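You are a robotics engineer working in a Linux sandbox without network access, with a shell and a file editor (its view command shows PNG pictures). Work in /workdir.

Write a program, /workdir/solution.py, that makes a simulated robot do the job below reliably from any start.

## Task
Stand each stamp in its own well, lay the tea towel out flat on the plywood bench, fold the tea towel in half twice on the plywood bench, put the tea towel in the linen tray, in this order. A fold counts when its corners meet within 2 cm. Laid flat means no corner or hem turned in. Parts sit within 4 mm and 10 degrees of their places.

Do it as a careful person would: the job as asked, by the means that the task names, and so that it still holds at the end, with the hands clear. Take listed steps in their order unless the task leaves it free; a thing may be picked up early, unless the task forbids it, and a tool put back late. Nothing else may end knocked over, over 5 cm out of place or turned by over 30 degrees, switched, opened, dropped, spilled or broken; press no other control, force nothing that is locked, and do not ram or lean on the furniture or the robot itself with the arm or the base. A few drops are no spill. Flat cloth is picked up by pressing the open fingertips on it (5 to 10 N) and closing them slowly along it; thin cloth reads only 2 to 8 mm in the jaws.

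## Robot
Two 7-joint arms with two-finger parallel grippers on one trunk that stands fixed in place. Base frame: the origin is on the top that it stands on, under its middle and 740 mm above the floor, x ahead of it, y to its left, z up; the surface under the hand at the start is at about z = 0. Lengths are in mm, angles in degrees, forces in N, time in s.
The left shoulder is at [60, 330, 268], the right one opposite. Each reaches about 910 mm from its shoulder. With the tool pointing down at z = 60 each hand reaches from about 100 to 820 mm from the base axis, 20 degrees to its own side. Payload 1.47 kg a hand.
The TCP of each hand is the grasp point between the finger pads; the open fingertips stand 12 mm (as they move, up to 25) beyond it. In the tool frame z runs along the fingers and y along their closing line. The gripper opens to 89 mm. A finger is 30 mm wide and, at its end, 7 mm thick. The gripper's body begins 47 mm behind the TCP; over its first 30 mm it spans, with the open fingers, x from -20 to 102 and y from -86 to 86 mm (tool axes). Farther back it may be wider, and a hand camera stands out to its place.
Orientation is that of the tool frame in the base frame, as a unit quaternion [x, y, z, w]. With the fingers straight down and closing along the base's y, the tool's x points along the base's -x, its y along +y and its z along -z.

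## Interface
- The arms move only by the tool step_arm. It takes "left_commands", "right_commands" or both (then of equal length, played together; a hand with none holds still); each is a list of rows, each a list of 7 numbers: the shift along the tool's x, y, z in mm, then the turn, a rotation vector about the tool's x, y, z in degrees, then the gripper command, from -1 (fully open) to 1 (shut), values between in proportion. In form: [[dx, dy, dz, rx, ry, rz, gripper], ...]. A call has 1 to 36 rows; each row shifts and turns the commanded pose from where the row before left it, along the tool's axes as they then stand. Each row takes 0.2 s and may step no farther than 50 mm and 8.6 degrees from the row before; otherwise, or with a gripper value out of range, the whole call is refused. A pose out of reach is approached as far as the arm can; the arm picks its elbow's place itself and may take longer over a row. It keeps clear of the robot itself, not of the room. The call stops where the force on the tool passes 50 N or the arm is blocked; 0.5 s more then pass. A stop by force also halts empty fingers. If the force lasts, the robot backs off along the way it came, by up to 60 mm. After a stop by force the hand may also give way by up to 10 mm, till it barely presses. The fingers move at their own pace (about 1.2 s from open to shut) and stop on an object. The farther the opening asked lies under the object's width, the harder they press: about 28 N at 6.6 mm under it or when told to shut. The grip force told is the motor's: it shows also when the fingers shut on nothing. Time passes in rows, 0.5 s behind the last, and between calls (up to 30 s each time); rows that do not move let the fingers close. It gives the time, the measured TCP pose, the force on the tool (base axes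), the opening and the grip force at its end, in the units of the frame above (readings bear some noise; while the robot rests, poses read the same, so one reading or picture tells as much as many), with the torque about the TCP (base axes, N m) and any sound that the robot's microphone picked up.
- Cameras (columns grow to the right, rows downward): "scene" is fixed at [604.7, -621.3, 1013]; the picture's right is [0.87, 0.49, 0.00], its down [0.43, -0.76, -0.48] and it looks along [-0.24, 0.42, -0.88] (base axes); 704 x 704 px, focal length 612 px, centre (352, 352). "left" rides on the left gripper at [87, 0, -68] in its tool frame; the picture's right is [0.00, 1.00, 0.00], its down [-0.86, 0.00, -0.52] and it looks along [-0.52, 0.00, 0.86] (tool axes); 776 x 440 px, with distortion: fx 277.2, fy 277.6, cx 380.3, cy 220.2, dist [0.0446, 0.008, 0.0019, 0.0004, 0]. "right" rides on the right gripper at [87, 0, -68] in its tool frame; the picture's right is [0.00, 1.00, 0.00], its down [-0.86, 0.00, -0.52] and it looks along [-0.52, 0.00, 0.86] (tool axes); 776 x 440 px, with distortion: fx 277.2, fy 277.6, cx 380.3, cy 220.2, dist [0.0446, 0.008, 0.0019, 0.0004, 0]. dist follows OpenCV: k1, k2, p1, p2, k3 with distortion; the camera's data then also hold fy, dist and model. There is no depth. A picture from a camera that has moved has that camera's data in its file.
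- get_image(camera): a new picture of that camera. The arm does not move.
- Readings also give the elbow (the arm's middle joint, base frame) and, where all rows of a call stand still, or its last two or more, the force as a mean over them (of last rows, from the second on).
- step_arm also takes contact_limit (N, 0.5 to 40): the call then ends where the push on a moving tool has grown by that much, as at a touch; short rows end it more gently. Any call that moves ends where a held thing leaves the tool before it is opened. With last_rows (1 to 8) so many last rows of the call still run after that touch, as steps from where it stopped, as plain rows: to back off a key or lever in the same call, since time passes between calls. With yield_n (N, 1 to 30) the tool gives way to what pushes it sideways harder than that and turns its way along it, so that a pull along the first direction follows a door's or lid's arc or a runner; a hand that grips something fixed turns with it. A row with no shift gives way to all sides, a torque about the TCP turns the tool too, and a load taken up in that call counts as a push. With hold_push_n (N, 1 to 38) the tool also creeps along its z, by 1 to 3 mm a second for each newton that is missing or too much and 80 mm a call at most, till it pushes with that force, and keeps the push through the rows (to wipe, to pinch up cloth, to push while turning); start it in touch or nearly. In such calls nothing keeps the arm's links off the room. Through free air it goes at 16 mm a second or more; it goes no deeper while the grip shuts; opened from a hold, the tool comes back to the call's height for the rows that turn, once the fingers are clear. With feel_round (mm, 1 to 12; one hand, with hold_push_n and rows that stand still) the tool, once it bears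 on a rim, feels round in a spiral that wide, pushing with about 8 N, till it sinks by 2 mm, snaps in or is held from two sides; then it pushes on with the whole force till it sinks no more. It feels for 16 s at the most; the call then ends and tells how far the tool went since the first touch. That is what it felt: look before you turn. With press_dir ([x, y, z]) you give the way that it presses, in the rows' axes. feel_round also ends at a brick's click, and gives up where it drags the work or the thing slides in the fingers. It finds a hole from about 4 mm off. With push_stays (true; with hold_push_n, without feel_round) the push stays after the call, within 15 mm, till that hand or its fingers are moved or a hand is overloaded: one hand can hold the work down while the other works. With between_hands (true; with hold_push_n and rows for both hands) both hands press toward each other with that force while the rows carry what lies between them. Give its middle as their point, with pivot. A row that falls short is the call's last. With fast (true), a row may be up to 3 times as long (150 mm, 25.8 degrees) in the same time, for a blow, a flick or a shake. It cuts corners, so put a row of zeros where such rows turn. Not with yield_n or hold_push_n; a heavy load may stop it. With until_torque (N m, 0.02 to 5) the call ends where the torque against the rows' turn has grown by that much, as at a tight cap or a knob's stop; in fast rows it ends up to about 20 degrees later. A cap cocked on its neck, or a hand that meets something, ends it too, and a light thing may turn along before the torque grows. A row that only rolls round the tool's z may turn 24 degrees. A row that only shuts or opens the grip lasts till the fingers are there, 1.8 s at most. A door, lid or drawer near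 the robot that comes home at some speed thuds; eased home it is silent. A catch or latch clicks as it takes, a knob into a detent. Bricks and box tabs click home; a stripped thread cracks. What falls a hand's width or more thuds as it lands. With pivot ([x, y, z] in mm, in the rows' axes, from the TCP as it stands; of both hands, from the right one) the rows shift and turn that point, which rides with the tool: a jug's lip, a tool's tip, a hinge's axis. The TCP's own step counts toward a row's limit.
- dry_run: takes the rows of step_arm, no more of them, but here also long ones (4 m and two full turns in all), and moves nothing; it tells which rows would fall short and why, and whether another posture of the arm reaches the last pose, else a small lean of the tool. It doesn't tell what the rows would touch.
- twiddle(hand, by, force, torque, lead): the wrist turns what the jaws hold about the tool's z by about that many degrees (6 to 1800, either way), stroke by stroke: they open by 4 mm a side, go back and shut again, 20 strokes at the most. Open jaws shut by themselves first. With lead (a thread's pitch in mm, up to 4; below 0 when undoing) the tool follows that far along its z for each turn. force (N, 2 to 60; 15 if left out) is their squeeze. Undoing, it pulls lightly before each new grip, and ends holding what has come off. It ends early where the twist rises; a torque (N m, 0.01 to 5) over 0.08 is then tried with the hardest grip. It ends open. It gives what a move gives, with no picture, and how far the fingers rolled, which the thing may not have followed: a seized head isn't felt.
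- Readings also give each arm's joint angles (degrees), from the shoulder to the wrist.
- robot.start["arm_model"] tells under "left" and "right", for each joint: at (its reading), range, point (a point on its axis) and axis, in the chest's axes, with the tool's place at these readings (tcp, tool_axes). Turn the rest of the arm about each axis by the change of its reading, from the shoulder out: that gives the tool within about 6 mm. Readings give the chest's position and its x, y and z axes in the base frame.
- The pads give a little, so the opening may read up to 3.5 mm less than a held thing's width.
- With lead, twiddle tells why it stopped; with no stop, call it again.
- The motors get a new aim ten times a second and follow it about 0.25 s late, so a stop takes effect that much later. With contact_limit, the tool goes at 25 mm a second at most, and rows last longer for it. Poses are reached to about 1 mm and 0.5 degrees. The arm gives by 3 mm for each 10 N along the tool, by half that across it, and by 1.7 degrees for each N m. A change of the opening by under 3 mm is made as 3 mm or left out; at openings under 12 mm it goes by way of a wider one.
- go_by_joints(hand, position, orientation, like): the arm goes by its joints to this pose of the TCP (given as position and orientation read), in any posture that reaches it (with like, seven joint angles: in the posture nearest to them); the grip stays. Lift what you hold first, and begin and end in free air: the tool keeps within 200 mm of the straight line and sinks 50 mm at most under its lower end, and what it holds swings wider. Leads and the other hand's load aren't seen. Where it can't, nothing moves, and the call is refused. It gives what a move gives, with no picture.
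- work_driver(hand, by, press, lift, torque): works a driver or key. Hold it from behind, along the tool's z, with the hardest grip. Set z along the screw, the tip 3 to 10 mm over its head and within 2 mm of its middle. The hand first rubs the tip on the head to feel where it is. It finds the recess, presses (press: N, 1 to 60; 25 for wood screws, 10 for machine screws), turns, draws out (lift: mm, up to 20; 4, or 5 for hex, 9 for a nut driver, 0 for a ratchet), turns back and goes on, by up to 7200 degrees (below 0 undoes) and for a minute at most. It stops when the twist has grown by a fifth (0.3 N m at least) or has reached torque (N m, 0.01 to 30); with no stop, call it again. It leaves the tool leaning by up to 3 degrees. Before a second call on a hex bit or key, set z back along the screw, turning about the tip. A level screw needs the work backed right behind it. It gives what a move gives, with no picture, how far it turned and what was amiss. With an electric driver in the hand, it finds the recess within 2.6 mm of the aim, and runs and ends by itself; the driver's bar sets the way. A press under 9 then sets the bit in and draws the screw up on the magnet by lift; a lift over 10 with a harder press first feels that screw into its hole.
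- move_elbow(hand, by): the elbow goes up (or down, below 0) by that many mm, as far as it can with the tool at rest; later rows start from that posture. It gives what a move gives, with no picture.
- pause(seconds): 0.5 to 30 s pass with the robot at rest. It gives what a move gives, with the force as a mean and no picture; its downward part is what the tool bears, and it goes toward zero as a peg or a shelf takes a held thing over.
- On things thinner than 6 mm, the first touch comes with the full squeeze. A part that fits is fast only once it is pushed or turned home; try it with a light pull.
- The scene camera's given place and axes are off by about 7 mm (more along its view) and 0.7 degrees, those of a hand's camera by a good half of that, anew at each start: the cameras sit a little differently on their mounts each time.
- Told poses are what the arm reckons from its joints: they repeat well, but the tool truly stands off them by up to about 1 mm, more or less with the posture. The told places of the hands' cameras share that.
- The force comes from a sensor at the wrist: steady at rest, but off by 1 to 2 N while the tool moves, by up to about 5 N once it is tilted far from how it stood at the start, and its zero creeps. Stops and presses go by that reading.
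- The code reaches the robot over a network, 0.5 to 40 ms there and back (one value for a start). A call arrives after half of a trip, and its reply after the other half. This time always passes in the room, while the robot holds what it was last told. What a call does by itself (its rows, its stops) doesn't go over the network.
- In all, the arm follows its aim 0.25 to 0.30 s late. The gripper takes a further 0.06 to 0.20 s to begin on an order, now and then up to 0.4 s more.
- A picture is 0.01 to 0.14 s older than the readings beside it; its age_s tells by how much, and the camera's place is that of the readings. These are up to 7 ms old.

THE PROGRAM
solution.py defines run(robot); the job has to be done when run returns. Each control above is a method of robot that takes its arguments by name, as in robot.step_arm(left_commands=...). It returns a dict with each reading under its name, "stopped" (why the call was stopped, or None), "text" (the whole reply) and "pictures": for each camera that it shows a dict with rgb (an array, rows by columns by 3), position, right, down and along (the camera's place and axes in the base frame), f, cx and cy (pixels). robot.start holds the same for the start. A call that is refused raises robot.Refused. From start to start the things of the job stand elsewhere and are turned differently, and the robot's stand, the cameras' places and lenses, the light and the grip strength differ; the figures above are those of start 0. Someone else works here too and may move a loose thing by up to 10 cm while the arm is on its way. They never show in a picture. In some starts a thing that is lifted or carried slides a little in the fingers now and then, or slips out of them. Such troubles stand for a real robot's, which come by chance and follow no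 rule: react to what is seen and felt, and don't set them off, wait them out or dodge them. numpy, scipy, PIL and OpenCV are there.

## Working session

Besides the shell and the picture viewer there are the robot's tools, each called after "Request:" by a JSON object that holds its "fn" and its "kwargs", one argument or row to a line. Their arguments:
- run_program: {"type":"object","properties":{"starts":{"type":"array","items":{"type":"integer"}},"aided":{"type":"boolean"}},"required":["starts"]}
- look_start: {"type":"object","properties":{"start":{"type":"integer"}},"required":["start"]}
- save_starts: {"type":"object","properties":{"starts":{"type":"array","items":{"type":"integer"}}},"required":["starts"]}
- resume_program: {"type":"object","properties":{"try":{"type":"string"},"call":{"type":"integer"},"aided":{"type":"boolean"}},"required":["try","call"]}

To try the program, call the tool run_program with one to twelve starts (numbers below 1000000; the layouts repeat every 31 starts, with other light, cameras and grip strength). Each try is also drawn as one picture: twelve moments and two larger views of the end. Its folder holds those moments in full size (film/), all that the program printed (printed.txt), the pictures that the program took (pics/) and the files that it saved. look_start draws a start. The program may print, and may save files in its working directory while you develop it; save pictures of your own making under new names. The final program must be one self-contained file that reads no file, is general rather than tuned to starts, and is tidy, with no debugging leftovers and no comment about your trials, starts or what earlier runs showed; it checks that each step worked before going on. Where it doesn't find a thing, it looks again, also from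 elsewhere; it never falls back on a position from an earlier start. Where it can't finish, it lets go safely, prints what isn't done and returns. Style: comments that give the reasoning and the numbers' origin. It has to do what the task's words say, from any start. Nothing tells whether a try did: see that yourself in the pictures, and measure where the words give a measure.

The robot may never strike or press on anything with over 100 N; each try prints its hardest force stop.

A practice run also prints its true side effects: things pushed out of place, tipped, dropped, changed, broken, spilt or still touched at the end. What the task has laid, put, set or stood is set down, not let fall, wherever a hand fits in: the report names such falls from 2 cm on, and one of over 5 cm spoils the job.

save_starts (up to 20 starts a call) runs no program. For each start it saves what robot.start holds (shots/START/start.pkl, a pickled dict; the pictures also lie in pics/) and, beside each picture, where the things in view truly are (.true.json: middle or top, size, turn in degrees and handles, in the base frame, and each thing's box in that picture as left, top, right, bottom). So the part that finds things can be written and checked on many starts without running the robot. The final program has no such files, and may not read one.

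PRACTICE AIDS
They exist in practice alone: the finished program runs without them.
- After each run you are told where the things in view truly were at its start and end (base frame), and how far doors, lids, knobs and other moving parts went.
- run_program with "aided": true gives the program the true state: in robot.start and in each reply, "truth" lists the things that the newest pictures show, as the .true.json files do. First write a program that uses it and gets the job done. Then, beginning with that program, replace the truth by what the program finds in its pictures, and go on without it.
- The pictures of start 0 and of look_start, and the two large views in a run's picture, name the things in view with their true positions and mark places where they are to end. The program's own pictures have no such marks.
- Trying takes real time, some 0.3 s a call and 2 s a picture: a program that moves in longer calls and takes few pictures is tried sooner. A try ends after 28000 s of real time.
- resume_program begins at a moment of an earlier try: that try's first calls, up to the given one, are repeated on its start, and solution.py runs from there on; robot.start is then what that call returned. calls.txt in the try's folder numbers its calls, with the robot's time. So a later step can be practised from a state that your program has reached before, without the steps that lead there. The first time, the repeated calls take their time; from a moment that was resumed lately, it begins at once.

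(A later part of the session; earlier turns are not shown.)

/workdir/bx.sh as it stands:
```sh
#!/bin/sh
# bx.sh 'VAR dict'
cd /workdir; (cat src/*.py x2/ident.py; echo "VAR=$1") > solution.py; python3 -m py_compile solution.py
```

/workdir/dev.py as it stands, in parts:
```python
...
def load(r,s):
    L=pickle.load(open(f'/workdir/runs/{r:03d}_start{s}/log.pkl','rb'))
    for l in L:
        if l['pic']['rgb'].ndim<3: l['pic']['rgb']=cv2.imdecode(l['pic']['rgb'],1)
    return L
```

```bash
cd /workdir; awk '/# ---- folding/,/# ---- into the tray/' runs/028_start0/solution.py; tail -3 runs/028_start0/solution.py | cut -c1-2500; grep -n "^X = " runs/028_start0/solution.py
```

```text
    # ---- folding

    def fold_over(self, targets, layers, leans=np.zeros((2, 2)), aim_anew=None):
        """Carry the held edge over to two places. On a path like a roof, the part in the air hangs
        straight down, and so nothing pulls at the part that lies."""
        starts = self.cloth.tips()
        top = np.linalg.norm(targets - starts, axis=1).mean() / 2
        self.cloth.lead([(starts + (targets - starts) * share, 6 + top * z, leans * share)
                         for share, z in ((0.02, 0.1), (0.2, 0.45), (0.4, 0.85), (0.5, 0.92))], 15.0)
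        targets = aim_anew(targets) if aim_anew else targets
        low = 2 * layers * LAYER + 3
        self.cloth.lead([(starts + (targets - starts) * share, low + top * z, leans * min(1, share + 0.2))
                         for share, z in ((0.6, 0.85), (0.8, 0.45), (0.96, 0.1), (1, 0))], 15.0)
        self.cloth.let_go(unit((targets - starts).mean(0)))

    def fold_once(self, seen):
        """The far hem goes onto the near one. Before that it is drawn ahead till the near hem is 265 mm
        from the robot, which gives the hands room for the second fold."""
        far, near = (np.array([seen.box_corner(ahead, left) for left in (1, -1)]) for ahead in (1, -1))
        inward = np.outer([-1, 1], unit(far[0] - far[1])) * CORNER_INSET
        outward = turned(unit(far[0] - far[1]), -90)
        bar = bearing(far[0] - far[1])
        bite = self.cloth.take_edges(dict(zip(SIDE, far + inward)), outward,
                                     {LEFT: nearest(bar + 180, -90), RIGHT: nearest(bar, -270)}, 1)
        along = unit((far - near).mean(0))
        drag = along * max(265 - near[:, 0].mean(), 0)
        self.cloth.lead([(self.cloth.tips() + drag * share, 8) for share in (0, 1)], 12.0)

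        def held_places(corners):
            return pair_at(corners.mean(0) + along * bite, bearing(corners[0] - corners[1]),
                           np.linalg.norm(np.subtract(*self.cloth.tips())))

        def aim_anew(targets):
            view = self.arms.look(LEFT)
            tw("apex", mount=self.arms.mount[LEFT], top=near.mean(0) + drag)  #DBG
            half = Sighting(view, self.boxes).trace(targets[:, 0].mean() + 130, self.boxes + [self.tray])
            corners = np.array([half.corner(corner, -along, side * turned(along, 90))
                                for corner, side in zip(near + drag, (1, -1))])
            note("apex", corners, corners - near - drag)  #DBG
            return held_places(corners) if np.abs(corners - near - drag).max() < 25 else targets

        self.fold_over(held_places(near + drag), 1, aim_anew=aim_anew)

    def fold_again(self, seen):
        """The right side goes onto the left one. The right hand is the nearer; as it comes under the
        left forearm, it leans out of its way."""
        right, left = (np.array([seen.box_corner(ahead, side) for ahead in (1, -1)]) for side in (-1, 1))
        bar = bearing(right[0] - right[1])
        inward = np.outer([-1, 1], heading(bar)) * CORNER_INSET
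        bite = self.cloth.take_edges(dict(zip(SIDE, right + inward)), heading(bar - 90),
                                     {LEFT: nearest(bar + 180, -180), RIGHT: nearest(bar, 0)}, 2)
        across = unit((left - right).mean(0))
        targets = pair_at(left.mean(0) - across * bite, bearing(left[0] - left[1]),
                          np.linalg.norm(np.subtract(*self.cloth.tips())))
        self.fold_over(targets, 2, np.array([[8.0, 0.0], [-6.0, -18.0]]))

    def put_in_tray(self, seen):
        """Take the packet by the middle of a folded edge, and lay it into the tray."""
        middle, yaw, size = seen.box
        way = -90 if X["carry"] == "spine" else 0
        outward, depth = heading(yaw + way), size[1 if way else 0]
        edge = middle + outward * (seen.reach(middle + outward * (depth / 2 - 20), outward, 20) + depth / 2 - 20)
        hold = nearest(yaw + way - 90, -150)
        bite = self.cloth.take_edges({RIGHT: edge}, outward, {RIGHT: hold}, 4)
        start, ahead, top = self.arms.tip(RIGHT)[:2], heading(self.tray[1] + way), depth - bite + TRAY_RIM + 20
        end, turn = self.tray[0] + ahead * (depth / 2 - bite), self.tray[1] - yaw
        hang = end - ahead * (depth - bite + 35)

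        def lead(stations):
            self.arms.go({RIGHT: [tip_pose(RIGHT, at_height(place, z), hold + turn * share, 0) for place, z, share in stations]}, 15.0)

        lead([(start, 30, 0), (start - outward * depth * 0.3, top * 0.6, 0), (start - outward * depth * 0.5, top, 0), (hang, top, 1)])
        snap(self.arms, "hang", "scene")  #DBG
        lead([(hang, top - 25, 1), (hang + ahead * 30, top - 45, 1), (end - ahead * 12, 30, 1), (end, TRAY_FLOOR + 4 * LAYER + 4, 1)])
        self.cloth.let_go(np.zeros(2))

    def run(self):
        self.find_tray()
        stage = 0
        for _ in range(6):
            try:
                if stage == 0:
                    seen = self.spread()
                    self.fold_once(seen)
                    stage = 1
                if stage == 1:
                    seen = self.look(self.lane(), "F1")
                    say("F1", np.int32(seen.box[2]), gaps())  #DBG
                    self.fold_again(seen)
                    stage = 2
                seen = self.look(self.lane(), "F2")
                say("F2", np.int32(seen.box[2]), gaps())  #DBG
                self.put_in_tray(seen)
                self.cloth.park([LEFT, RIGHT])  #DBG
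                self.look_down(RIGHT, self.tray[0], -90); tw("T", top=self.tray[0]); say("T", gaps())  #DBG
                return
            except Trouble as trouble:
                say("TROUBLE", str(trouble)[:90]); snap(self.arms, "trouble", "scene")  #DBG
                self.cloth.give_up_hold(self.lane() - [120, 0])


def job(robot):
    arms = Arms(robot)
    arms.go({hand: [PARKED[hand]] for hand in PARKED})
    stamps = StampJob(arms)
    X.update(VAR.get(ident(robot), {}))
    if X.get("stamps"):
        stamps.run()
    else:
        stamps.find_holder()
    towel = TowelJob(arms, [stamps.board, stamps.holder.box])
    if not X.get("stamps"): towel.board_side = min(towel.board_side, min((t.get('centre') or t['top'])[1] for n, t in TRUTH.items() if n.endswith(' stamp')) - 45)
    towel.run()


def run(robot):
    robot = Spy(robot)  #DBG
    try: return job(robot)  #DBG
    finally: robot.save()  #DBG
    job(robot)

IDENT={3: [401, 231, 1017, -207, 912], 39: [389, 252, 1029, -99, 926], 23: [349, 179, 933, 74, 915], 33: [356, 296, 916, -531, 750], 8: [383, 260, 1053, 54, 892], 5: [465, 357, 1419, -312, 1543], 17: [417, 201, 398, -921, 790], 35: [384, 259, 1372, 170, 1568], 26: [471, 399, 1056, -300, 829], 27: [427, 477, 996, 329, 907], 21: [380, 263, 1173, -92, 789], 9: [402, 228, 903, 448, 813], 2: [414, 504, 1356, 362, 1549], 57: [349, 305, 1411, 17, 1011], 11: [335, 203, 1190, -179, 755], 25: [356, 163, 540, -605, 950], 13: [404, 326, 1048, 162, 917], 6: [399, 350, 861, 286, 892], 14: [351, 343, 1366, -93, 1047], 19: [439, 304, 856, -555, 875], 29: [466, 385, 887, -526, 831], 30: [444, 296, 1110, -269, 779], 53: [402, 351, 1190, -4, 1274], 49: [414, 464, 1048, 338, 1222], 24: [445, 295, 1057, -665, 696], 36: [405, 408, 892, -458, 911], 7: [414, 207, 689,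 -706, 967], 0: [426, 453, 605, -621, 1013], 31: [429, 318, 938, -674, 719], 22: [413, 368, 944, -74, 1016], 20: [390, 298, 813, -635, 797], 10: [422, 190, 1018, 38, 868], 18: [360, 510, 1007, 449, 677], 15: [394, 242, 819, -778, 801], 32: [447, 460, 1206, -51, 761], 37: [475, 391, 906, 414, 773], 12: [363, 286, 144, -948, 731], 16: [402, 230, 1047, 145, 927], 4: [373, 274, 987, -212, 899], 38: [421, 264, 1171, -217, 1302], 61: [459, 434, 1212, -12, 678], 1: [438, 468, 1494, 309, 1524], 28: [376, 270, 654, -748, 815], 34: [412, 210, 1183, 260, 1192]}
def ident(robot): return min(IDENT,key=lambda s:np.abs(np.array(IDENT[s])-(list(robot.start["left_position"])[:2]+list(robot.start["pictures"]["scene"]["position"]))).sum())
def e_take(self,points,outward,yaws,w,thick,tail=-4):
    self.press({h:tip_pose(h,at_height(points[h]-outward*(tail+w/2),0.0),yaws[h],w,np.degrees(thick/w)*outward,level=True) for h in points})
    self.arms.grip({hand:0.0 for hand in points},hold_push_n=7)
    note("EXP grip",X['name'],[self.arms.width(h) for h in points])
    self.check_hold(1.0)
def e_ridges(self,points,yaws,w=45,f=7):
    self.press({h:tip_pose(h,at_height(points[h],0.0),yaws[h],w,level=True) for h in points})
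    self.arms.grip({hand:0.0 for hand in points},hold_push_n=f)
    note("EXP grip",X['name'],[self.arms.width(h) for h in points])
    self.check_hold(1.0)
def both(A,tag,hands):
    for h in hands: picture(A,h);tw(tag,mount=A.mount[h])
def e_let_go(self,outward):
    w,sweep,z=X['rel'];hands=list(self.yaws)
    note("EXP laid",[self.arms.width(h) for h in hands],[np.int32(self.arms.tip(h)).tolist() for h in hands])
    both(self.arms,"laid",hands[:X.get('pics',1)])
    self.arms.step({h:[changed(self.arms.pose(h),opening=w*k/3) for k in (1,2,3,3,3)] for h in hands});paths={}
    for hand in hands:
        p=self.arms.pose(hand);aside=p+[*sweep*outward,z,0,0,0,0]
        paths[hand]=[p+[*sweep*outward*.2,z,0,0,0,0],aside,changed(aside,up=30)]
    self.arms.move(paths,10.0);both(self.arms,"open",hands[:X.get('pics',1)]);self.yaws={}
def check_hold(self,least):
    snap(self.arms,"pinched",list(self.yaws)[-1])
    if min(self.arms.width(h) for h in self.yaws)<least: raise Trouble("no hold")
def setup(name,**k):
    global CORNER_INSET
    X.update(dict(rel=(26,22,0),pics=1),name=name);X.update(k);CORNER_INSET=X.get('inset',17)
def corners4(seen): return (np.array([seen.box_corner(a,l) for l in (1,-1)]) for a in (1,-1))
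def own(): return np.array(TRUTH['tea towel']['own_corners'])
def ext(w): return 12+(TIP-11.5)*np.sqrt(max(1-(w/WIDE)**2,0))
def lever(A,h,o):
    F=A.force(h);M=np.array(A.now[h+'_torque'])*1000;tip=tool_axes(A.pose(h))[:,2]*ext(A.width(h))
    M=M-np.cross(tip,F);return round(float(-M@np.cross([0,0,1],[*o,0])/F[2]),1),round(F[2],1),round(float(F[:2]@o),1)
def rolled(p0,o,w,turn,up):
    axes=tool_axes(p0);side=-np.sign(axes[:2,1]@o);anchor=p0[:3]+axes@[0,side*p0[6]/2,ext(p0[6])]+[0,0,up]
    axes=spin(np.cross([0,0,1],[*o,0])*turn)@axes
    return pose_of(anchor-axes@[0,side*w/2,ext(w)],axes,p0[3],w)
def push(self,edges,o,yaws,w,over,tilt,again=False,rock=False,f=7,h=3.3):
    C,A=self.cloth,self.arms;H=list(edges)
    hh=h;lift=lambda v:over*ramp(w-v,6,20)
    phi=lambda v:np.degrees(np.arcsin((hh+lift(v))/(max(v,9)+7)))
    grips={h:tip_pose(h,at_height(edges[h]-o*(w/2-5),2.0),yaws[h],w,tilt[i]+phi(w)*o,level=True) for i,h in enumerate(H)}
    if again:
        A.go({h:[changed(g,up=30)] for h,g in grips.items()});A.move({h:[changed(g,up=0)] for h,g in grips.items()},6.0,contact_limit=5);C.yaws=dict(yaws)
    else: C.press(grips)
    A.step({h:[A.pose(h)]*4 for h in H},hold_push_n=f)
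    note("EXP level",[lever(A,h,o) for h in H],[A.pose(h)[3:6]-grips[h][3:6] for h in H])
    if rock:
        for t in (-1,.5,1,.5,-1):
            A.step({h:[rolled(A.pose(h),o,w,t,0)]*4 for h in H},hold_push_n=f);note("EXP rock",t,[lever(A,h,o) for h in H],A.pose(H[0])[2:6])
    ws=np.linspace(w,12,int((w-12)/3.2)+1);n=(len(ws)+1)//3
    for part in (ws[:n+1],ws[n:2*n+1],[*ws[2*n:],8.0]):
        v0=part[0];paths={h:[changed(rolled(changed(A.pose(h),opening=v0),o,v,phi(v)-phi(v0),lift(v)-lift(v0)),opening=v*(v>10)) for v in part[1:] for _ in (0,1)] for h in H}
        e=A.step({h:p+p[-1:] for h,p in paths.items()},hold_push_n=f);note("EXP shut",[A.width(h) for h in H],[lever(A,h,o) for h in H],e or '')
    A.grip({h:0.0 for h in H});note("EXP grip",X['name'],[A.width(h) for h in H],(w,over));both(A,"pinched",[LEFT])
def corner_pair(side):
    c=own();i=np.argsort(-side*c[:,1])[:2];return i,c[i]
def lower_finger(anchor,o,lean,w,yaw):
    axes=spin(np.cross([0,0,1],[*o,0])*lean)@tool_axes(pose([0,0,0],yaw,0));side=np.sign(axes[:2,1]@o)
    return pose_of(anchor-axes@[0,side*w/2,ext(w)],axes,yaw,w)
Cloth.take_ridges=e_ridges;Cloth.let_go=e_let_go;Cloth.check_hold=check_hold
def e_lane(self):
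    tray_side=(self.tray[0]+turned(rectangle(*TRAY_SIZE),self.tray[1]))[:,1].max()
    return np.array([min(self.front-20,635)-213,min(max(-50,tray_side+TOWEL[1]/2+55),self.board_side-TOWEL[1]/2-20)])
TowelJob.lane=e_lane
def e_column(self,seen):
    shown,options=seen.shares.reshape(7,5)>0.5,[]
    for column,inner in ((0,1),(6,5),(1,2),(5,4)):
        ends=seen.places[[5*column,5*column+4]]
        if shown[[column,inner]][:,[0,4]].all() and np.linalg.norm(ends[0]-ends[1])>175 and ends[:,1].max()<self.board_side-15:
            o=unit(ends[0]-ends[1]);options.append((shown[[column,inner]].sum()+ends[:,0].mean()/100+X['col1']*(column in (1,5)),[ends[0]+8*o,ends[1]-8*o],5*column))
    return max(options,key=lambda option:option[0],default=[None]*3)[1:]
TowelJob.open_column=e_column
def arcs(self,c=None):
    c=(own() if c is None else c).astype(float);d=c[:,0]-self.front
    c[:,0]=np.where((d>-3)&(c[:,2]<0),np.hypot(d,c[:,2]-1),d);return c
def I(a): return str(np.int32(np.round(a)).tolist()).replace(' ','')
def state(self,tag):
    c=arcs(self)
    if 'order' in X: c=c[X['order']];(say if tag not in('held','apex') else note)("EXP",tag,I(c[0]),I(c[1]-c[0]),I(c[2]-c[3]),I(c[3]-c[0]),max(gaps()) if max(gaps())<150 else '')
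    else: say("EXP",tag,I(c[np.lexsort((-c[:,1],c[:,0]<-150))]),TRUTH['tea towel']['lies_open'])
def peek(self,tag):
    picture(self.arms,"scene");tw(tag);state(self,tag)
def slide(self,points,by,w=50,f=4,turn=0,yaws=None):
    C,A=self.cloth,self.arms;grips={h:tip_pose(h,at_height(p,4.0),yaws[h] if yaws else -180,w,level=True) for h,p in points.items()}
    if all(np.abs(A.pose(h)-g)[:6].max()<130 for h,g in grips.items()) and len(grips)>1: A.go({h:[changed(g,up=60),changed(g,up=25)] for h,g in grips.items()})
    else:
        C.park([h for h in SIDE if h not in grips or len(grips)>1]);A.go({h:C.way_up(h,g)[::-1] for h,g in grips.items()})
    A.move({h:[changed(g,up=2)] for h,g in grips.items()},6.0,contact_limit=f);A.step({h:[A.pose(h)]*4 for h in grips},hold_push_n=f)
    n=min(33,int(max(np.linalg.norm(b) for b in by.values())/6)+1);paths={}
    for h,g in grips.items():
        d=tip_pose(h,at_height(points[h]+by[h],4.0),g[3]+turn,w,level=True)-g;paths[h]=[A.pose(h)+d*k for k in [*np.linspace(0,1,n+1)[1:],1,1]]
    A.step(paths,hold_push_n=f);A.move({h:[changed(A.pose(h),up=30)] for h in grips},10.0)
def side(h): return np.array([0.,SIDE[h]])
def under(h,x,y,z,w,lean=55): return lower_finger(np.array([x,y,z]),side(h),lean,w,-180)
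def held(h,p,z,lean=55,roll=0,fwd=0,turn=0):
    axes=spin([0,0,turn])@spin([0,fwd,0])@spin(np.cross([0,0,1],[*side(h),0])*lean)@tool_axes(pose([0,0,0],-180-SIDE[h]*roll,0))
    return pose_of(at_height(p,z)-TIP*axes[:,2],axes,-180-SIDE[h]*roll+turn,0)
def take_corners(self,ys,bite=20,deep=-42):
    C,A=self.cloth,self.arms;x=self.front+24;P=lambda d,z,w:{h:under(h,x,y+SIDE[h]*d,z,w) for h,y in ys.items()}
< truncated 50 characters >ys}
    up={h:changed(A.pose(h),z=max(A.pose(h)[2],130)) for h in ys}
    A.go(way(up,{h:tip_pose(h,np.array([x-50,y+SIDE[h]*70,130]),-180,75,25*side(h)) for h,y in ys.items()},P(20,45,75)),30.0)
    e=A.move(way(P(20,deep,75)),12.0,contact_limit=6)
    if e: say("EXP down",e[:40],[A.tip(h) for h in ys])
    both(A,"beside",list(ys)[:1]);A.go(way(P(-bite,deep,75)),8.0)
    A.move(way(P(-bite,-12,45),P(-bite,-2,22),P(-bite,0,12),{h:changed(p,opening=0) for h,p in P(-bite,0,4).items()}),4.0);A.grip({h:0.0 for h in ys});both(A,"held",list(ys)[-1:])
    for h in ys:
        C.yaws[h]=-180;j=(own()-A.tip(h))@tool_axes(A.pose(h));note("EXP face",h[0],A.width(h),I(j[np.linalg.norm(j,axis=1)<70]))
    if min(A.width(h) for h in ys)<1: raise Trouble("corner not held")
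def carry(self,stations,step):
    rows=np.array([[*np.ravel(s[0]),*s[1:],0,0,0][:9] for s in stations],float)
    rows=np.vstack([rows[:1]]+[a+(b-a)*np.linspace(0,1,int(np.abs(b-a)[5:].sum()/20)+2)[1:,None] for a,b in zip(rows,rows[1:])])
    self.arms.go({h:[held(h,r[2*i:2*i+2],*r[4:]) for r in rows] for i,h in enumerate(SIDE)},step)
def drop_corners(self,w=16,turn=0,rise=0,fwd=0):
    A=self.arms;both(A,"laid",SIDE);o={h:turned(side(h),turn) for h in SIDE}
    A.step({h:[rolled(changed(A.pose(h),opening=3),-o[h],k,0,0) for k in (w,)*4] for h in SIDE})
    A.move({h:[changed(A.pose(h),back=40)+[*o[h]*X['slant'],0,0,0,0,0]] for h in SIDE},6.0)
    A.move({h:[changed(A.pose(h),up=70)] for h in SIDE},20.0);self.cloth.yaws={}
def slide_out(self,c,over=28):
    o=turned(unit(c[0]-c[1]),-90);v=turned(o,90);T=pair_at([self.front+over,self.lane()[1]],90,np.linalg.norm(c[0]-c[1]));turn=-bearing(o)
    pts={h:c[i]-50*o-SIDE[h]*45*v for i,h in enumerate(SIDE)}
    slide(self,pts,{h:T[i]-[50,SIDE[h]*45]-pts[h] for i,h in enumerate(SIDE)},turn=turn,yaws={h:-180-turn for h in SIDE})
    picture(self.arms,"scene");tw("out");a=arcs(self);a=a[np.argsort(-a[:,0])[:2]];a=a[np.argsort(-a[:,1])];note("EXP out",I(a-at_height(T-[self.front,0],0.)))
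    return dict(zip(SIDE,T[:,1]))
def hang(self,roll=80):
    C,A=self.cloth,self.arms;F=self.front;S=C.tips();span=S[0,1]-S[1,1]-4;m=S[:,1].mean();at=lambda b:pair_at([F-b,m],90,span);L=430
    carry(self,[(S,20,55,0,0),(at(0),90,55,roll*.5,-5),(at(30),220,60,roll,-10),(at(20),340,60,roll,-20),(at(0),L+14,60,roll,-30),(at(-28),L+14,60,roll,-35)],30.0)
    both(A,"hang",["left"]);return at,[(at(-28),L+14,60,roll,-35),(at(-28),L-75,60,roll,-30),(at(70),L-110,60,roll,-10),(at(180),255,55,roll,5)]
def face_over(self,z,roll,over):
    A=self.arms;at,st=hang(self);b=422-.5*z-over
    carry(self,st+[(at(b-48),170,50,100,25),(at(b),z,48,roll,32)],20.0);both(A,"low",[LEFT])
    A.step({h:[changed(A.pose(h),opening=30)]*4 for h in SIDE})
    A.go({h:[changed(A.pose(h),back=35),changed(A.pose(h),back=35,up=70)+[60,0,0,0,0,0,0],held(h,at(200)[i]+side(h)*30,200,30,40,0)+[0,0,0,0,0,0,50]] for i,h in enumerate(SIDE)},20.0);self.cloth.yaws={}
    peek(self,"over");c=arcs(self);n=c[np.argsort(c[:,0])[:2]];n=n[np.argsort(-n[:,1])];f=c[np.argsort(-c[:,0])[:2]];f=f[np.argsort(-f[:,1])]
    if f[:,0].max()>-10: slide(self,{h:np.array([self.front+n[i,0]+90,n[i,1]-SIDE[h]*45]) for i,h in enumerate(SIDE)},{h:np.array([-18-f[:,0].max(),0]) for h in SIDE})
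def f1(self,c0,kappa,lean,low,w,more):
    C,A=self.cloth,self.arms;F=self.front;c=own().astype(float);far=np.argsort(-c[:,0])[:2];far=far[np.argsort(-c[far,1])];near=np.argsort(c[:,0])[:2];near=near[np.argsort(-c[near,1])]
    d=(c[far[0]]+c[near[0]]-c[far[1]]-c[near[1]])[:2]/2@unit((c[far]-c[near]).mean(0)[:2])
    take_corners(self,slide_out(self,c[far,:2]));a=arcs(self)[far,0]-24;at,st=hang(self);span=np.linalg.norm(np.subtract(*at(0)));b=300
    carry(self,st+[(at(b),170,50,80,25)],20.0);both(A,"back",SIDE);X['order']=[near[0],far[0],far[1],near[1]]
    n=arcs(self)[near];note("EXP back",I(n));b+=n[:,0].mean()+6
    if b>303: carry(self,[(at(b),170,50,80,25)],10.0);both(A,"back2",[LEFT])
    fold=214-arcs(self)[near,0].mean();carry(self,[(at(fold+40),196,55,80,8),(at(fold),204,55,80,0)],15.0);both(A,"apex",SIDE)
    n=arcs(self)[near];k=np.array([-1,1])*d/2*kappa;T=np.array([[F+n[i,0]-a[i]+more+k[i]*.5,n[:,1].mean()+SIDE[h]*(span+3)/2] for i,h in enumerate(SIDE)])
    S=C.tips();D=(T-S)[:,0].mean();kk=np.outer(k*.5,[1,0])
    carry(self,[(S+(T-S)*(1-r/D)+(T-S)*[0,.5]*r/D*(r<160)+kk*(r>10),z,l,ro) for r,z,l,ro in ((150,150+c0,55,80),(100,100+c0,52,65),(45,45+c0,lean,30),(12,12+c0*.7,lean,8),(0,low,lean,0))],14.0)
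    drop_corners(self,w);picture(A,"scene");tw("F1");say("EXP d",I(d),"a",I(a),"low",I(n),"moved",I((arcs(self)[near]-n)[:,:2]));state(self,"F1")
def shift(self,p,way,w=80,f=4):
    C,A=self.cloth,self.arms;h=LEFT;turn=way[-1][1];y0=nearest(-180,easy_yaw(h,p)-turn/2,90);P=lambda q,t:tip_pose(h,at_height(q,X['layers']*1.9+ext(w)-TIP),y0+t,w,level=True);g=P(p,0)
    C.park([RIGHT]);A.go({h:C.way_up(h,g)[::-1][(np.abs(A.pose(h)-g)[:2].max()<200)*1:]})
    A.move({h:[changed(g,up=0)]},6.0,contact_limit=f);A.step({h:[A.pose(h)]*4},hold_push_n=f);note("EXP press",A.pose(h)[2]-g[2],A.force(h));last=g
    for q,t in way:
        e=P(p+q,t);d=e-last;last=e;n=min(33,int(max(np.linalg.norm(d[:2])/6,abs(d[3])/X['rate']))+1)
        A.step({h:[A.pose(h)+d*k for k in [*np.linspace(0,1,n+1)[1:],1]]},hold_push_n=f)
    A.move({h:[changed(A.pose(h),up=35)]},10.0)
def turn_packet(self,p,turn,back):
    d=np.array([self.front-back,self.lane()[1]])-p;shift(self,p,[(d,0),(d,turn)],X['w'],X['f']);return p+d
def out_packet(self,seen,over):
    far,near=corners4(seen);mid=(far.mean(0)+near.mean(0))/2;turn=90-bearing(far[0]-far[1]);p=mid+(far.mean(0)-mid)*.35
    q=p+turned(far-p,turn);d=np.array([self.front+over,self.lane()[1]])-q.mean(0);c=arcs(self)+[self.front,0,0];shift(self,p,[(d,turn)],X['w'],X['f'])
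    picture(self.arms,"scene");tw("out");note("EXP outerr",I((arcs(self)[:,:2]+[self.front,0])-(p+turned(c[:,:2]-p,turn)+d)));return q+d,p+turned(near-p,turn)+d
def f2(self,c0,lean,low,w,more,roll):
    C,A=self.cloth,self.arms;F=self.front;O=X['order'];X['layers']=2;c=own()[O,:2]*1.;v=unit(c[0]+c[1]-c[2]-c[3]);turn=X['turn']
    p=turn_packet(self,c.mean(0)-107*turned(v,-90),turn+90-bearing(v),205);seen=self.look(p,"F1",p[0],440);state(self,"F1b")
    far,near=out_packet(self,seen,29);c=arcs(self);hi=np.argsort(-c[:,0])[:2];lowi=np.argsort(c[:,0])[:2];k=int(turn<0);ys=far[:,1].copy();ys[k]=c[hi,1].mean()
    C.park(list(SIDE));take_corners(self,dict(zip(SIDE,ys)));state(self,"held");S=C.tips();a=c[hi,0].mean()-24;span=S[0,1]-S[1,1]-3;m=S[:,1].mean();at=lambda b:pair_at([F-b,m],90,span)
    carry(self,[(S,20,55,0,0),(at(-10),60,55,30),(at(15),105,55,65),(at(40),140,55,90)],15.0);both(A,"apex",SIDE);state(self,"apex")
    n=own()[lowi,:2].mean(0);bar=bearing(near[0]-near[1]);v=heading(bar)*(1-2*k);u=turned(heading(bar),-90);t=n+u*(a-more)-v*(abs(ys[k]-S[k,1])-1.5);T=np.array([t,t-v*(span+3)])[::1-2*k]
    S=C.tips();D=(S-T)[:,0].mean();note("EXP aim",I(T),I(D),bar)
    carry(self,[(S+(T-S)*(1-r/D)+(T-S)*[0,.5]*r/D,z,l,ro) for r,z,l,ro in ((105,105+c0,52,100),(45,45+c0,lean,roll-25),(12,12+c0*.7,lean,roll-5),(0,low,lean,roll))],14.0)
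    drop_corners(self,w);peek(self,"F2");return T.mean(0)+u*72
def t7(self,p,bite,roll,lean):
    C,A=self.cloth,self.arms;F=self.front;O=X['order'];X['layers']=4;p=turn_packet(self,p,-X['turn'],150)
    seen=self.look(p,"F2",p[0],380);state(self,"F2b");far,near=out_packet(self,seen,33);c=arcs(self)
    if max(gaps())>60: raise Trouble("bad fold")
    C.park(list(SIDE));take_corners(self,dict(zip(SIDE,far[:,1])),bite+2,-42);S=C.tips();span=S[0,1]-S[1,1]-2;L=210;top=L+TRAY_RIM+18
    carry(self,[(S,20,55,0),(S-[25,0],70,55,roll*.4),(S-[85,0],150,55,roll*.8),(S-[130,0],top,55,roll)],20.0)
    mid,yaw,_=self.tray;u=heading(yaw);mid=mid+turned([0,8],yaw);at=lambda s:pair_at(mid+u*s,yaw+90,span);end=L-115;far=ramp(np.linalg.norm(at(end)[0]-SHOULDER[LEFT]),780,900)
    fw=lambda s:25*ramp(mid[0]+s,330,200);s0=-118
    carry(self,[(at(s0),top,50,roll,fw(s0),yaw)],25.0)
    carry(self,[(at(s0+6),L+12,50,roll,fw(s0),yaw),(at(-85),L-12,50,roll,fw(-85),yaw),(at(end-130),L*.66,50,roll,fw(end-130),yaw),(at(end-60),70,45,roll*.5,-15*far,yaw),(at(end-12),32,lean,0,-22*far,yaw)],14.0)
    e=A.move({h:[held(h,at(end)[i],15,lean,0,-22*far,yaw)] for i,h in enumerate(SIDE)},5.0,contact_limit=4)
    drop_corners(self,12,yaw,1/np.tan(np.radians(lean)))
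def e_run(self):
    self.find_tray();point=np.array([400.0,-80.0]);k=0
    for n in range(7):
        try:
            seen=self.look(point,"S");lane,t=self.lane(),TRUTH.get("tea towel")
            note("EXP seen",round(seen.flatness(),1),t and (t["lies_open"],gaps()),lane,self.front)
            if seen.flatness()<14 or t['lies_open']>.985: break
            kind,*par=X['over'];setup('clean',inset=par[0] if kind=='take' else 0);end,(pair,cell)=self.clean_end(seen),self.open_column(seen)
            if end and kind=='take':
                points,yaws=share_out(end[0],lane-[TOWEL[0]/2,0]);k+=1;e_take(self.cloth,points,end[1],yaws,38,1.8);self.turn_over(TOWEL[0]-20)
            elif end:
                k+=1;take_corners(self,slide_out(self,np.array(sorted(end[0],key=lambda p:-p[1]))));face_over(self,*par)
            elif pair:
                say("EXP dirty",cell//5);setup('dirty',rel=(30,0,0))
                self.cloth.take_ridges(*share_out(pair,lane-[150,0]))
                self.turn_over(TOWEL[0]/2+abs(SPOTS[cell,0])+12,268)
            else:
                say("EXP tug");setup('tug',rel=(30,0,0));self.tug(seen);point=seen.box[0];continue
            point=lane
        except Trouble as trouble:
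            say("EXP trouble",str(trouble)[:80]);snap(self.arms,"trouble","scene");self.cloth.give_up_hold(self.lane()-[120,0])
    if TRUTH['tea towel']['lies_open']<.97: return
    try:
        state(self,"flat %s %d"%(X['over'],k))
        setup('F1');f1(self,*X['f1'])
        setup('F2');p=f2(self,*X['f2'])
        setup('T');t7(self,p,*X['t'])
        self.cloth.park([LEFT,RIGHT]);self.look_down(RIGHT,self.tray[0],-90);tw("T",top=self.tray[0]);state(self,"T")
    except Trouble as trouble:
        say("EXP trouble",X['name'],str(trouble)[:80]);snap(self.arms,"trouble","scene");self.cloth.give_up_hold(self.lane())
TowelJob.run=e_run
VAR={0: {'col1': 4, 'over': ('face', 80, 130, 20), 'f1': (20, 0.7, 45, 13, 22, 0), 'slant': 0, 'turn': 90, 'w': 80, 'f': 4, 'rate': 4, 'f2': (22, 45, 16, 24, 0, 155), 't': (20, 60, 40)}, 1: {'col1': 4, 'over': ('face', 90, 130, 20), 'f1': (20, 0.7, 45, 13, 22, 0), 'slant': 12, 'turn': 90, 'w': 80, 'f': 6, 'rate': 4, 'f2': (30, 45, 16, 24, 0, 155), 't': (20, 60, 40)}, 5: {'col1': 4, 'over': ('face', 80, 130, 20), 'f1': (20, 0.7, 45, 18, 22, 0), 'slant': 0, 'turn': 90, 'w': 80, 'f': 4, 'rate': 7, 'f2': (14, 45, 16, 24, 0, 155), 't': (20, 60, 40)}, 18: {'col1': 4, 'over': ('face', 90, 130, 20), 'f1': (20, 0.7, 45, 18, 22, 0), 'slant': 12, 'turn': -90, 'w': 80, 'f': 6, 'rate': 7, 'f2': (22, 45, 16, 24, 0, 155), 't': (20, 60, 40)}, 22: {'col1': 4, 'over': ('face', 80, 130, 20), 'f1': (20, 0.7, 45, 13, 22, 0), 'slant': 0, 'turn': -90, 'w': 80, 'f': 4, 'rate': 4, 'f2': (30, 45, 16, 24, 0, 155), 't': (20, 60, 40)}, 26: {'col1': 4, 'over': ('face', 90, 130, 20), 'f1': (20, 0.7, 45, 13, 22, 0), 'slant': 12, 'turn': -90, 'w': 80, 'f': 6, 'rate': 4, 'f2': (14, 45, 16, 24, 0, 155), 't': (20, 60, 40)}, 30: {'col1': 4, 'over': ('face', 80, 130, 20), 'f1':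 (20, 1.0, 45, 18, 22, 0), 'slant': 0, 'turn': 90, 'w': 80, 'f': 4, 'rate': 7, 'f2': (22, 45, 22, 24, 0, 155), 't': (20, 60, 40)}, 31: {'col1': 4, 'over': ('face', 90, 130, 20), 'f1': (20, 1.0, 45, 18, 22, 0), 'slant': 12, 'turn': 90, 'w': 80, 'f': 6, 'rate': 7, 'f2': (30, 45, 22, 24, 0, 155), 't': (20, 60, 40)}, 32: {'col1': 4, 'over': ('face', 80, 130, 20), 'f1': (20, 1.0, 45, 13, 22, 0), 'slant': 0, 'turn': 90, 'w': 80, 'f': 4, 'rate': 4, 'f2': (14, 45, 22, 24, 0, 155), 't': (20, 60, 40)}, 36: {'col1': 4, 'over': ('face', 90, 130, 20), 'f1': (20, 1.0, 45, 13, 22, 0), 'slant': 12, 'turn': -90, 'w': 80, 'f': 6, 'rate': 4, 'f2': (22, 45, 22, 24, 0, 155), 't': (20, 60, 40)}, 49: {'col1': 4, 'over': ('face', 80, 130, 20), 'f1': (20, 1.0, 45, 18, 22, 0), 'slant': 0, 'turn': -90, 'w': 80, 'f': 4, 'rate': 7, 'f2': (30, 45, 22, 24, 0, 155), 't': (20, 60, 40)}, 57: {'col1': 4, 'over': ('face', 90, 130, 20), 'f1': (20, 1.0, 45, 18, 22, 0), 'slant': 12, 'turn': -90, 'w': 80, 'f': 6, 'rate': 7, 'f2': (14, 45, 22, 24, 0, 155), 't': (20, 60, 40)}}
        say("EXP trouble",X['name'],str(trouble)[:80]);snap(self.arms,"trouble","scene");self.cloth.give_up_hold(self.lane())
TowelJob.run=e_run
VAR={0: {'col1': 4, 'over': ('face', 80, 130, 20), 'f1': (20, 0.7, 45, 13, 22, 0), 'slant': 0, 'turn': 90, 'w': 80, 'f': 4, 'rate': 4, 'f2': (22, 45, 16, 24, 0, 155), 't': (20, 60, 40)}, 1: {'col1': 4, 'over': ('face', 90, 130, 20), 'f1': (20, 0.7, 45, 13, 22, 0), 'slant': 12, 'turn': 90, 'w': 80, 'f': 6, 'rate': 4, 'f2': (30, 45, 16, 24, 0, 155), 't': (20, 60, 40)}, 5: {'col1': 4, 'over': ('face', 80, 130, 20), 'f1': (20, 0.7, 45, 18, 22, 0), 'slant': 0, 'turn': 90, 'w': 80, 'f': 4, 'rate': 7, 'f2': (14, 45, 16, 24, 0, 155), 't': (20, 60, 40)}, 18: {'col1': 4, 'over': ('face', 90, 130, 20), 'f1':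 (20, 0.7, 45, 18, 22, 0), 'slant': 12, 'turn': -90, 'w': 80, 'f': 6, 'rate': 7, 'f2': (22, 45, 16, 24, 0, 155), 't': (20, 60, 40)}, 22: {'col1': 4, 'over': ('face', 80, 130, 20), 'f1': (20, 0.7, 45, 13, 22, 0), 'slant': 0, 'turn': -90, 'w': 80, 'f': 4, 'rate': 4, 'f2': (30, 45, 16, 24, 0, 155), 't': (20, 60, 40)}, 26: {'col1': 4, 'over': ('face', 90, 130, 20), 'f1': (20, 0.7, 45, 13, 22, 0), 'slant': 12, 'turn': -90, 'w': 80, 'f': 6, 'rate': 4, 'f2': (14, 45, 16, 24, 0, 155), 't': (20, 60, 40)}, 30: {'col1': 4, 'over': ('face', 80, 130, 20), 'f1': (20, 1.0, 45, 18, 22, 0), 'slant': 0, 'turn': 90, 'w': 80, 'f': 4, 'rate': 7, 'f2': (22, 45, 22, 24, 0, 155), 't': (20, 60, 40)}, 31: {'col1': 4, 'over': ('face', 90, 130, 20), 'f1': (20, 1.0, 45, 18, 22, 0), 'slant': 12, 'turn': 90, 'w': 80, 'f': 6, 'rate': 7, 'f2': (30, 45, 22, 24, 0, 155), 't': (20, 60, 40)}, 32: {'col1': 4, 'over': ('face', 80, 130, 20), 'f1': (20, 1.0, 45, 13, 22, 0), 'slant': 0, 'turn': 90, 'w': 80, 'f': 4, 'rate': 4, 'f2': (14, 45, 22, 24, 0, 155), 't': (20, 60, 40)}, 36: {'col1': 4, 'over': ('face', 90, 130, 20), 'f1': (20, 1.0, 45, 13, 22, 0), 'slant': 12, 'turn': -90, 'w': 80, 'f': 6, 'rate': 4, 'f2': (22, 45, 22, 24, 0, 155), 't': (20, 60, 40)}, 49: {'col1': 4, 'over': ('face', 80, 130, 20), 'f1': (20, 1.0, 45, 18, 22, 0), 'slant': 0, 'turn': -90, 'w': 80, 'f': 4, 'rate': 7, 'f2': (30, 45, 22, 24, 0, 155), 't': (20, 60, 40)}, 57: {'col1': 4, 'over': ('face', 90, 130, 20), 'f1': (20, 1.0, 45, 18, 22, 0), 'slant': 12, 'turn': -90, 'w': 80, 'f': 6, 'rate': 7, 'f2': (14, 45, 22, 24, 0, 155), 't': (20, 60, 40)}}
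33:X = dict(bite=[0, 17, 20, 0, 28], scoop=[0, 4.5, 7, 0, 12], sweep=18, carry="spine", flips=0)  #DBG
```

```bash
cd /workdir; for d in runs/028_start*; do echo "== $d"; grep -E "EXP (F1|F2|T|lay|F1seen|F2seen|apex)|TROUBLE|END" $d/notes.txt | cut -c1-170; done
```

```text
== runs/028_start0
EXP F1 [-11,80,8] [27,-1,-16] [0,-2,2] [17,-305,-7] 
EXP F1b [-348,51,7] [3,27,-6] [1,0,2] [304,-11,-6] 
EXP apex [-251,25,8] [-1,28,-7] [-1,-1,0] [209,17,142] 
EXP F2 [-252,26,3] [2,28,-2] [-4,-1,-6] [-9,5,9] 28
EXP F2b [-60,23,3] [28,-1,-2] [-1,4,-6] [5,8,8] 28
EXP T [-190,-351,5] [45,26,0] [-27,-60,4] [-9,-13,0] 127
== runs/028_start1
EXP F1 [-24,125,1] [23,-2,0] [5,-2,1] [10,-309,0] 
EXP F1b [-349,97,1] [7,31,0] [3,4,1] [306,-14,0] 
EXP apex [-273,99,1] [5,30,0] [-1,1,3] [230,-13,148] 
EXP F2 [-276,100,1] [5,33,3] [-10,1,2] [5,16,8] 33
EXP F2b [-58,69,1] [33,-6,4] [1,10,1] [16,-5,6] 33
EXP T [-71,-434,13] [-54,200,-5] [-102,109,-33] [39,80,30] 
== runs/028_start18
EXP F1 [-2,131,1] [-2,-1,2] [4,-3,1] [-16,-309,0] 
EXP F1b [-42,-141,1] [-2,2,2] [0,-10,0] [-308,-15,0] 
EXP apex [-41,-145,152] [-1,1,-3] [-1,-9,1] [-226,-12,-151] 
EXP F2 [-275,-168,10] [-4,2,-8] [0,-17,0] [5,11,-9] 17
== runs/028_start22
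EXP F1 [-20,99,1] [10,1,4] [-1,0,1] [13,-309,0] 
EXP F1b [-43,-124,1] [1,-11,4] [-2,2,1] [-306,-28,0] 
EXP apex [-40,-120,148] [-1,-33,1] [0,2,2] [-219,-11,-147] 
EXP F2 [-270,-118,4] [5,-31,13] [0,1,2] [13,-13,-3] 33
EXP F2b [-55,-112,5] [31,4,11] [-2,0,2] [13,11,-4] 33
EXP T [-219,-426,13] [70,-32,-6] [-1,1,2] [52,-23,-8] 77
== runs/028_start26
EXP F1 [-20,82,1] [7,1,2] [-3,-1,2] [27,-308,0] 
EXP F1b [-44,-160,1] [1,-8,2] [0,3,2] [-308,-23,0] 
EXP apex [-40,-155,152] [-1,-15,5] [1,4,2] [-224,-13,-151] 
EXP F2 [-276,-166,7] [10,-12,-6] [1,3,2] [0,0,-6] 17
EXP F2b [-46,-149,6] [13,9,-5] [-3,2,2] [2,-1,-5] 16
EXP T [-90,-293,1] [-10,39,0] [5,-20,0] [-32,53,0] 61
== runs/028_start30
EXP F1 [-20,48,1] [16,-4,1] [-1,-7,1] [24,-308,0] 
EXP F1b [-338,19,1] [7,15,0] [5,-2,1] [303,-64,0] 
EXP apex [-280,-14,1] [4,17,0] [0,-5,4] [237,15,146] 
EXP F2 [-284,-17,1] [2,22,0] [-7,-4,1] [1,6,7] 22
EXP F2b [-66,-7,1] [22,-1,1] [-4,8,0] [6,-1,6] 22
EXP T [-70,-388,5] [0,1,21] [0,10,-4] [-2,1,12] 21
== runs/028_start31
EXP F1 [-18,92,6] [32,-3,-12] [5,-1,1] [25,-308,-6] 
EXP F1b [-352,47,5] [6,33,-4] [1,4,1] [306,-8,-4] 
EXP apex [-262,17,6] [2,34,-5] [-1,3,2] [219,22,144] 
EXP F2 [-258,18,2] [4,34,-1] [-6,1,-7] [-16,8,6] 36
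EXP F2b [-68,16,2] [34,-4,-1] [2,7,-8] [8,15,7] 35
EXP T [-154,-327,5] [33,-9,0] [4,3,-6] [3,14,6] 38
== runs/028_start32
EXP F1 [6,165,1] [-6,-4,3] [1,0,2] [-21,-312,0] 
EXP F1b [-352,111,1] [3,-8,2] [-2,5,1] [309,-32,0] 
EXP apex [-265,106,1] [4,-8,2] [-1,16,2] [226,-30,149] 
EXP F2 [-272,106,1] [4,-7,2] [0,14,-5] [2,-4,5] 17
EXP F2b [-44,70,1] [-7,-5,2] [14,1,-5] [-4,-4,5] 17
EXP T [-148,-230,5] [-6,-6,2] [12,6,-6] [-4,-6,6] 15
== runs/028_start36
EXP F1 [-18,97,1] [22,0,0] [7,0,1] [13,-308,0] 
EXP F1b [-44,-134,1] [1,-25,0] [-1,-6,1] [-307,-30,0] 
EXP apex [-42,-129,148] [0,-35,6] [-2,-6,1] [-219,-12,-147] 
EXP F2 [-278,-126,13] [23,-30,20] [-2,-6,1] [13,-15,-12] 42
EXP F2b [-60,-138,8] [36,10,-4] [6,-2,2] [15,14,-7] 37
EXP T [-212,-457,25] [84,-73,-20] [10,-2,0] [75,-38,-20] 113
== runs/028_start49
EXP F1 [-16,103,2] [6,-1,-1] [-9,4,4] [26,-310,-2] 
EXP F1b [-42,-125,2] [-2,-12,-1] [3,10,3] [-309,-31,-1] 
EXP apex [-42,-121,151] [0,-17,4] [4,9,3] [-225,-43,-150] 
EXP F2 [-272,-160,6] [-3,-13,-2] [3,10,2] [5,-6,-5] 20
== runs/028_start5
EXP F1 [2,124,5] [-10,2,-1] [9,3,3] [-22,-309,-4] 
EXP F1b [-322,92,5] [-4,-10,-1] [-1,11,1] [299,-84,-4] 
EXP apex [-266,73,5] [-2,-10,-1] [0,18,4] [225,-41,141] 
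EXP F2 [-282,73,2] [-1,-11,1] [-1,19,-7] [10,-13,6] 20
== runs/028_start57
EXP F1 [1,96,1] [4,0,1] [26,2,-2] [-17,-309,0] 
EXP F1b [-46,-162,1] [1,-4,1] [4,-28,0] [-306,-9,0] 
EXP apex [-41,-166,150] [-1,-5,0] [2,-28,0] [-220,11,-149] 
EXP F2 [-270,-171,3] [-1,-5,-2] [3,-29,0] [10,15,-2] 29
EXP F2b [-39,-147,3] [5,-2,-2] [28,3,0] [-14,10,-2] 28
EXP T [-145,-494,12] [8,3,-5] [250,-101,-27] [-239,117,20] 
```

```bash
cd /workdir; cp solution.py /tmp/sol_keep.py; ./bx.sh '{s:dict(until=25) for s in range(70)}'; python3 - <<'E'
import pickle
L=pickle.load(open('runs/031_start10/log.pkl','rb'))
for l in L[::-1]:
    if 'tea towel' in l['truth']: print(l['truth']['tea towel']); break
E
tail -30 runs/031_start10/printed.txt
```

```text
{'name': 'tea towel', 'centre': [373.0, -417.0, 10.0], 'corners': [[500.0, -461.0, 15.0], [463.0, -326.0, 18.0], [246.0, -382.0, 15.0], [300.0, -517.0, 18.0]], 'top_z': 38.0, 'own_corners': [[463.0, -326.0, 18.0], [445.0, -328.0, 16.0], [454.0, -323.0, 5.0], [448.0, -322.0, 5.0]], 'lies_open': 0.26}
flat? inf 30 False 0.78 [-286,-36,-51,-364] 400.6
EXP hang slant 22.1
flat? inf 30 True 0.92 [20,-367,-353,16] 474.9
flat? inf 30 False 0.93 [-23,-412,-396,-24] 503.8
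EXP hang slant 19.3
flat? 69.8 35 True 1.0 [-426,14,24,-412] 576.4
flat? 5.4 35 False 1.0 [-469,-31,-27,-465] 609.1
EXP slant 21.0 true 18.7 [438,438,309,307] 609.1
flat? 5.0 35 False 0.99 [-462,-25,-31,-464] 634.0
EXP slant 6.0 true 0.9 [437,433,309,310] 634.0
EXP hang slant 9.6
EXP lay 23 over -3 [1,-6] (5, '[-3,-3]') 694.0
EXP F1 left [11,-5,-2] right [-9,-2,1]
EXP F1seen [332,222] upper-outline [[5,-9],[0,1]] lengths [199,204] [220,218]
TROUBLE 1 the fingers didn't get hold of the tea towel 781.1
EXP F1seen [331,222] upper-outline [[7,-12],[0,0]] lengths [207,207] [220,218]
EXP lay 34 over 21 [24,18] (3, '[21,2]') 870.1
EXP lay 15 over 0 [-5,4] (3, '[0,-3]') 877.5
EXP F2 D [3,-12,0] A [-1,-11,11] B [-11,8,19] MAX 30
EXP F2seen [230,162] [20, 11, 29, 15, 22, 11]
TROUBLE 2 the linen tray wasn't found 973.8
EXP F2seen [230,162] [20, 11, 29, 15, 22, 11]
TROUBLE 2 the linen tray wasn't found 996.8
EXP F2seen [230,162] [20, 11, 29, 15, 22, 11]
TROUBLE 2 the linen tray wasn't found 1018.6
EXP F2seen [230,162] [20, 11, 29, 15, 22, 11]
EXP T D [-5,3,0] A [-10,-2,11] B [7,-6,13] MAX 20
EXP in tray 6 [-32.3 -35.8 -12.6   6.6]
TROUBLE 3 the tea towel doesn't lie well in the tray 1112.1
Not done: the tea towel doesn't lie well in the tray
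```

Request:
{"fn": "run_program", "kwargs": {
  "starts": [0],
  "aided": true
}}

```text
start 0: the program ran to its end; ended at 25 s after 13 calls; force stops 0; side effects: none; picture: runs/032_start0/film.png
truly, at the start (base frame, mm): round stamp middle [555.0, 492.0, 13.0], turned -3.0 degrees; square stamp middle [431.0, 268.0, 35.0], turned 16.0 degrees; triangle stamp middle [526.0, 335.0, 35.0], turned 90.0 degrees; hexagon stamp middle [458.0, 161.0, 26.0], turned 83.0 degrees; oblong stamp middle [484.0, 322.0, 35.0], turned 167.0 degrees; oval stamp middle [491.0, 250.0, 35.0], turned -142.0 degrees; diamond stamp middle [548.0, 260.0, 35.0], turned 2.0 degrees; pentagon stamp middle [474.0, 449.0, 26.0], turned -82.0 degrees; tea towel middle [419.0, -66.0, 10.0], its own corners [[573.0, -75.0, 1.0], [534.0, 15.0, 29.0], [273.0, -16.0, 1.0], [298.0, -122.0, 1.0]], 41% lying open; plywood bench top [186.0, -40.0, 0.0], turned 90.0 degrees; linen tray top [386.0, -426.0, 4.0], turned 111.0 degrees; stamp board middle [406.0, 305.0, 5.0], turned 90.0 degrees; stamp holder middle [336.0, 305.0, 18.0], turned 90.0 degrees
truly, at the end (base frame, mm): round stamp middle [555.0, 492.0, 13.0], turned -3.0 degrees; square stamp middle [431.0, 268.0, 35.0], turned 16.0 degrees; triangle stamp middle [526.0, 335.0, 35.0], turned 90.0 degrees; hexagon stamp middle [458.0, 161.0, 26.0], turned 83.0 degrees; oblong stamp middle [484.0, 322.0, 35.0], turned 167.0 degrees; oval stamp middle [491.0, 250.0, 35.0], turned -142.0 degrees; diamond stamp middle [548.0, 260.0, 35.0], turned 2.0 degrees; pentagon stamp middle [474.0, 449.0, 26.0], turned -82.0 degrees; tea towel middle [419.0, -66.0, 10.0], its own corners [[573.0, -75.0, 1.0], [534.0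, 15.0, 29.0], [273.0, -16.0, 1.0], [298.0, -122.0, 1.0]], 41% lying open; plywood bench top [186.0, -40.0, 0.0], turned 90.0 degrees; linen tray top [386.0, -426.0, 4.0], turned 111.0 degrees; stamp holder middle [336.0, 305.0, 18.0], turned 90.0 degrees; stamp board middle [406.0, 305.0, 5.0], turned 90.0 degrees; linen tray middle [386.0, -426.0, 13.0], turned 111.0 degrees
TIMEOUT
```

Request:
{"fn": "run_program", "kwargs": {
  "starts": [1],
  "aided": true
}}

```text
start 1: the program ran to its end; ended at 26 s after 14 calls; force stops 0; side effects: none; picture: runs/033_start1/film.png
truly, at the start (base frame, mm): round stamp middle [518.0, 496.0, 26.0], turned 115.0 degrees; square stamp middle [490.0, 279.0, 35.0], turned 107.0 degrees; triangle stamp middle [576.0, 385.0, 35.0], turned 90.0 degrees; hexagon stamp middle [581.0, 265.0, 35.0], turned 90.0 degrees; oblong stamp middle [505.0, 363.0, 35.0], turned 14.0 degrees; oval stamp middle [557.0, 205.0, 26.0], turned -67.0 degrees; diamond stamp middle [581.0, 325.0, 35.0], turned 90.0 degrees; pentagon stamp middle [483.0, 435.0, 35.0], turned -127.0 degrees; tea towel middle [384.0, 16.0, 12.0], its own corners [[527.0, 66.0, 1.0], [458.0, 139.0, 35.0], [224.0, 19.0, 1.0], [292.0, -79.0, 1.0]], 40% lying open; plywood bench top [236.0, 10.0, 0.0], turned 90.0 degrees; linen tray top [459.0, -359.0, 4.0], turned 115.0 degrees; stamp holder middle [386.0, 355.0, 18.0], turned 90.0 degrees; stamp board middle [456.0, 355.0, 5.0], turned 90.0 degrees
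truly, at the end (base frame, mm): round stamp middle [518.0, 496.0, 26.0], turned 115.0 degrees; square stamp middle [490.0, 279.0, 35.0], turned 107.0 degrees; triangle stamp middle [576.0, 385.0, 35.0], turned 90.0 degrees; hexagon stamp middle [581.0, 265.0, 35.0], turned 90.0 degrees; oblong stamp middle [505.0, 363.0, 35.0], turned 14.0 degrees; oval stamp middle [557.0, 205.0, 26.0], turned -67.0 degrees; diamond stamp middle [581.0, 325.0, 35.0], turned 90.0 degrees; pentagon stamp middle [483.0, 435.0, 35.0], turned -127.0 degrees; tea towel middle [384.0, 16.0, 12.0], its own corners [[527.0, 66.0, 1.0], [458.0, 139.0, 35.0], [224.0, 19.0, 1.0], [292.0, -79.0, 1.0]], 40% lying open; plywood bench top [236.0, 10.0, 0.0], turned 90.0 degrees; linen tray top [459.0, -359.0, 4.0], turned 115.0 degrees; stamp holder middle [386.0, 355.0, 18.0], turned 90.0 degrees; stamp board middle [456.0, 355.0, 5.0], turned 90.0 degrees; linen tray middle [459.0, -359.0, 13.0], turned 115.0 degrees
TIMEOUT
```

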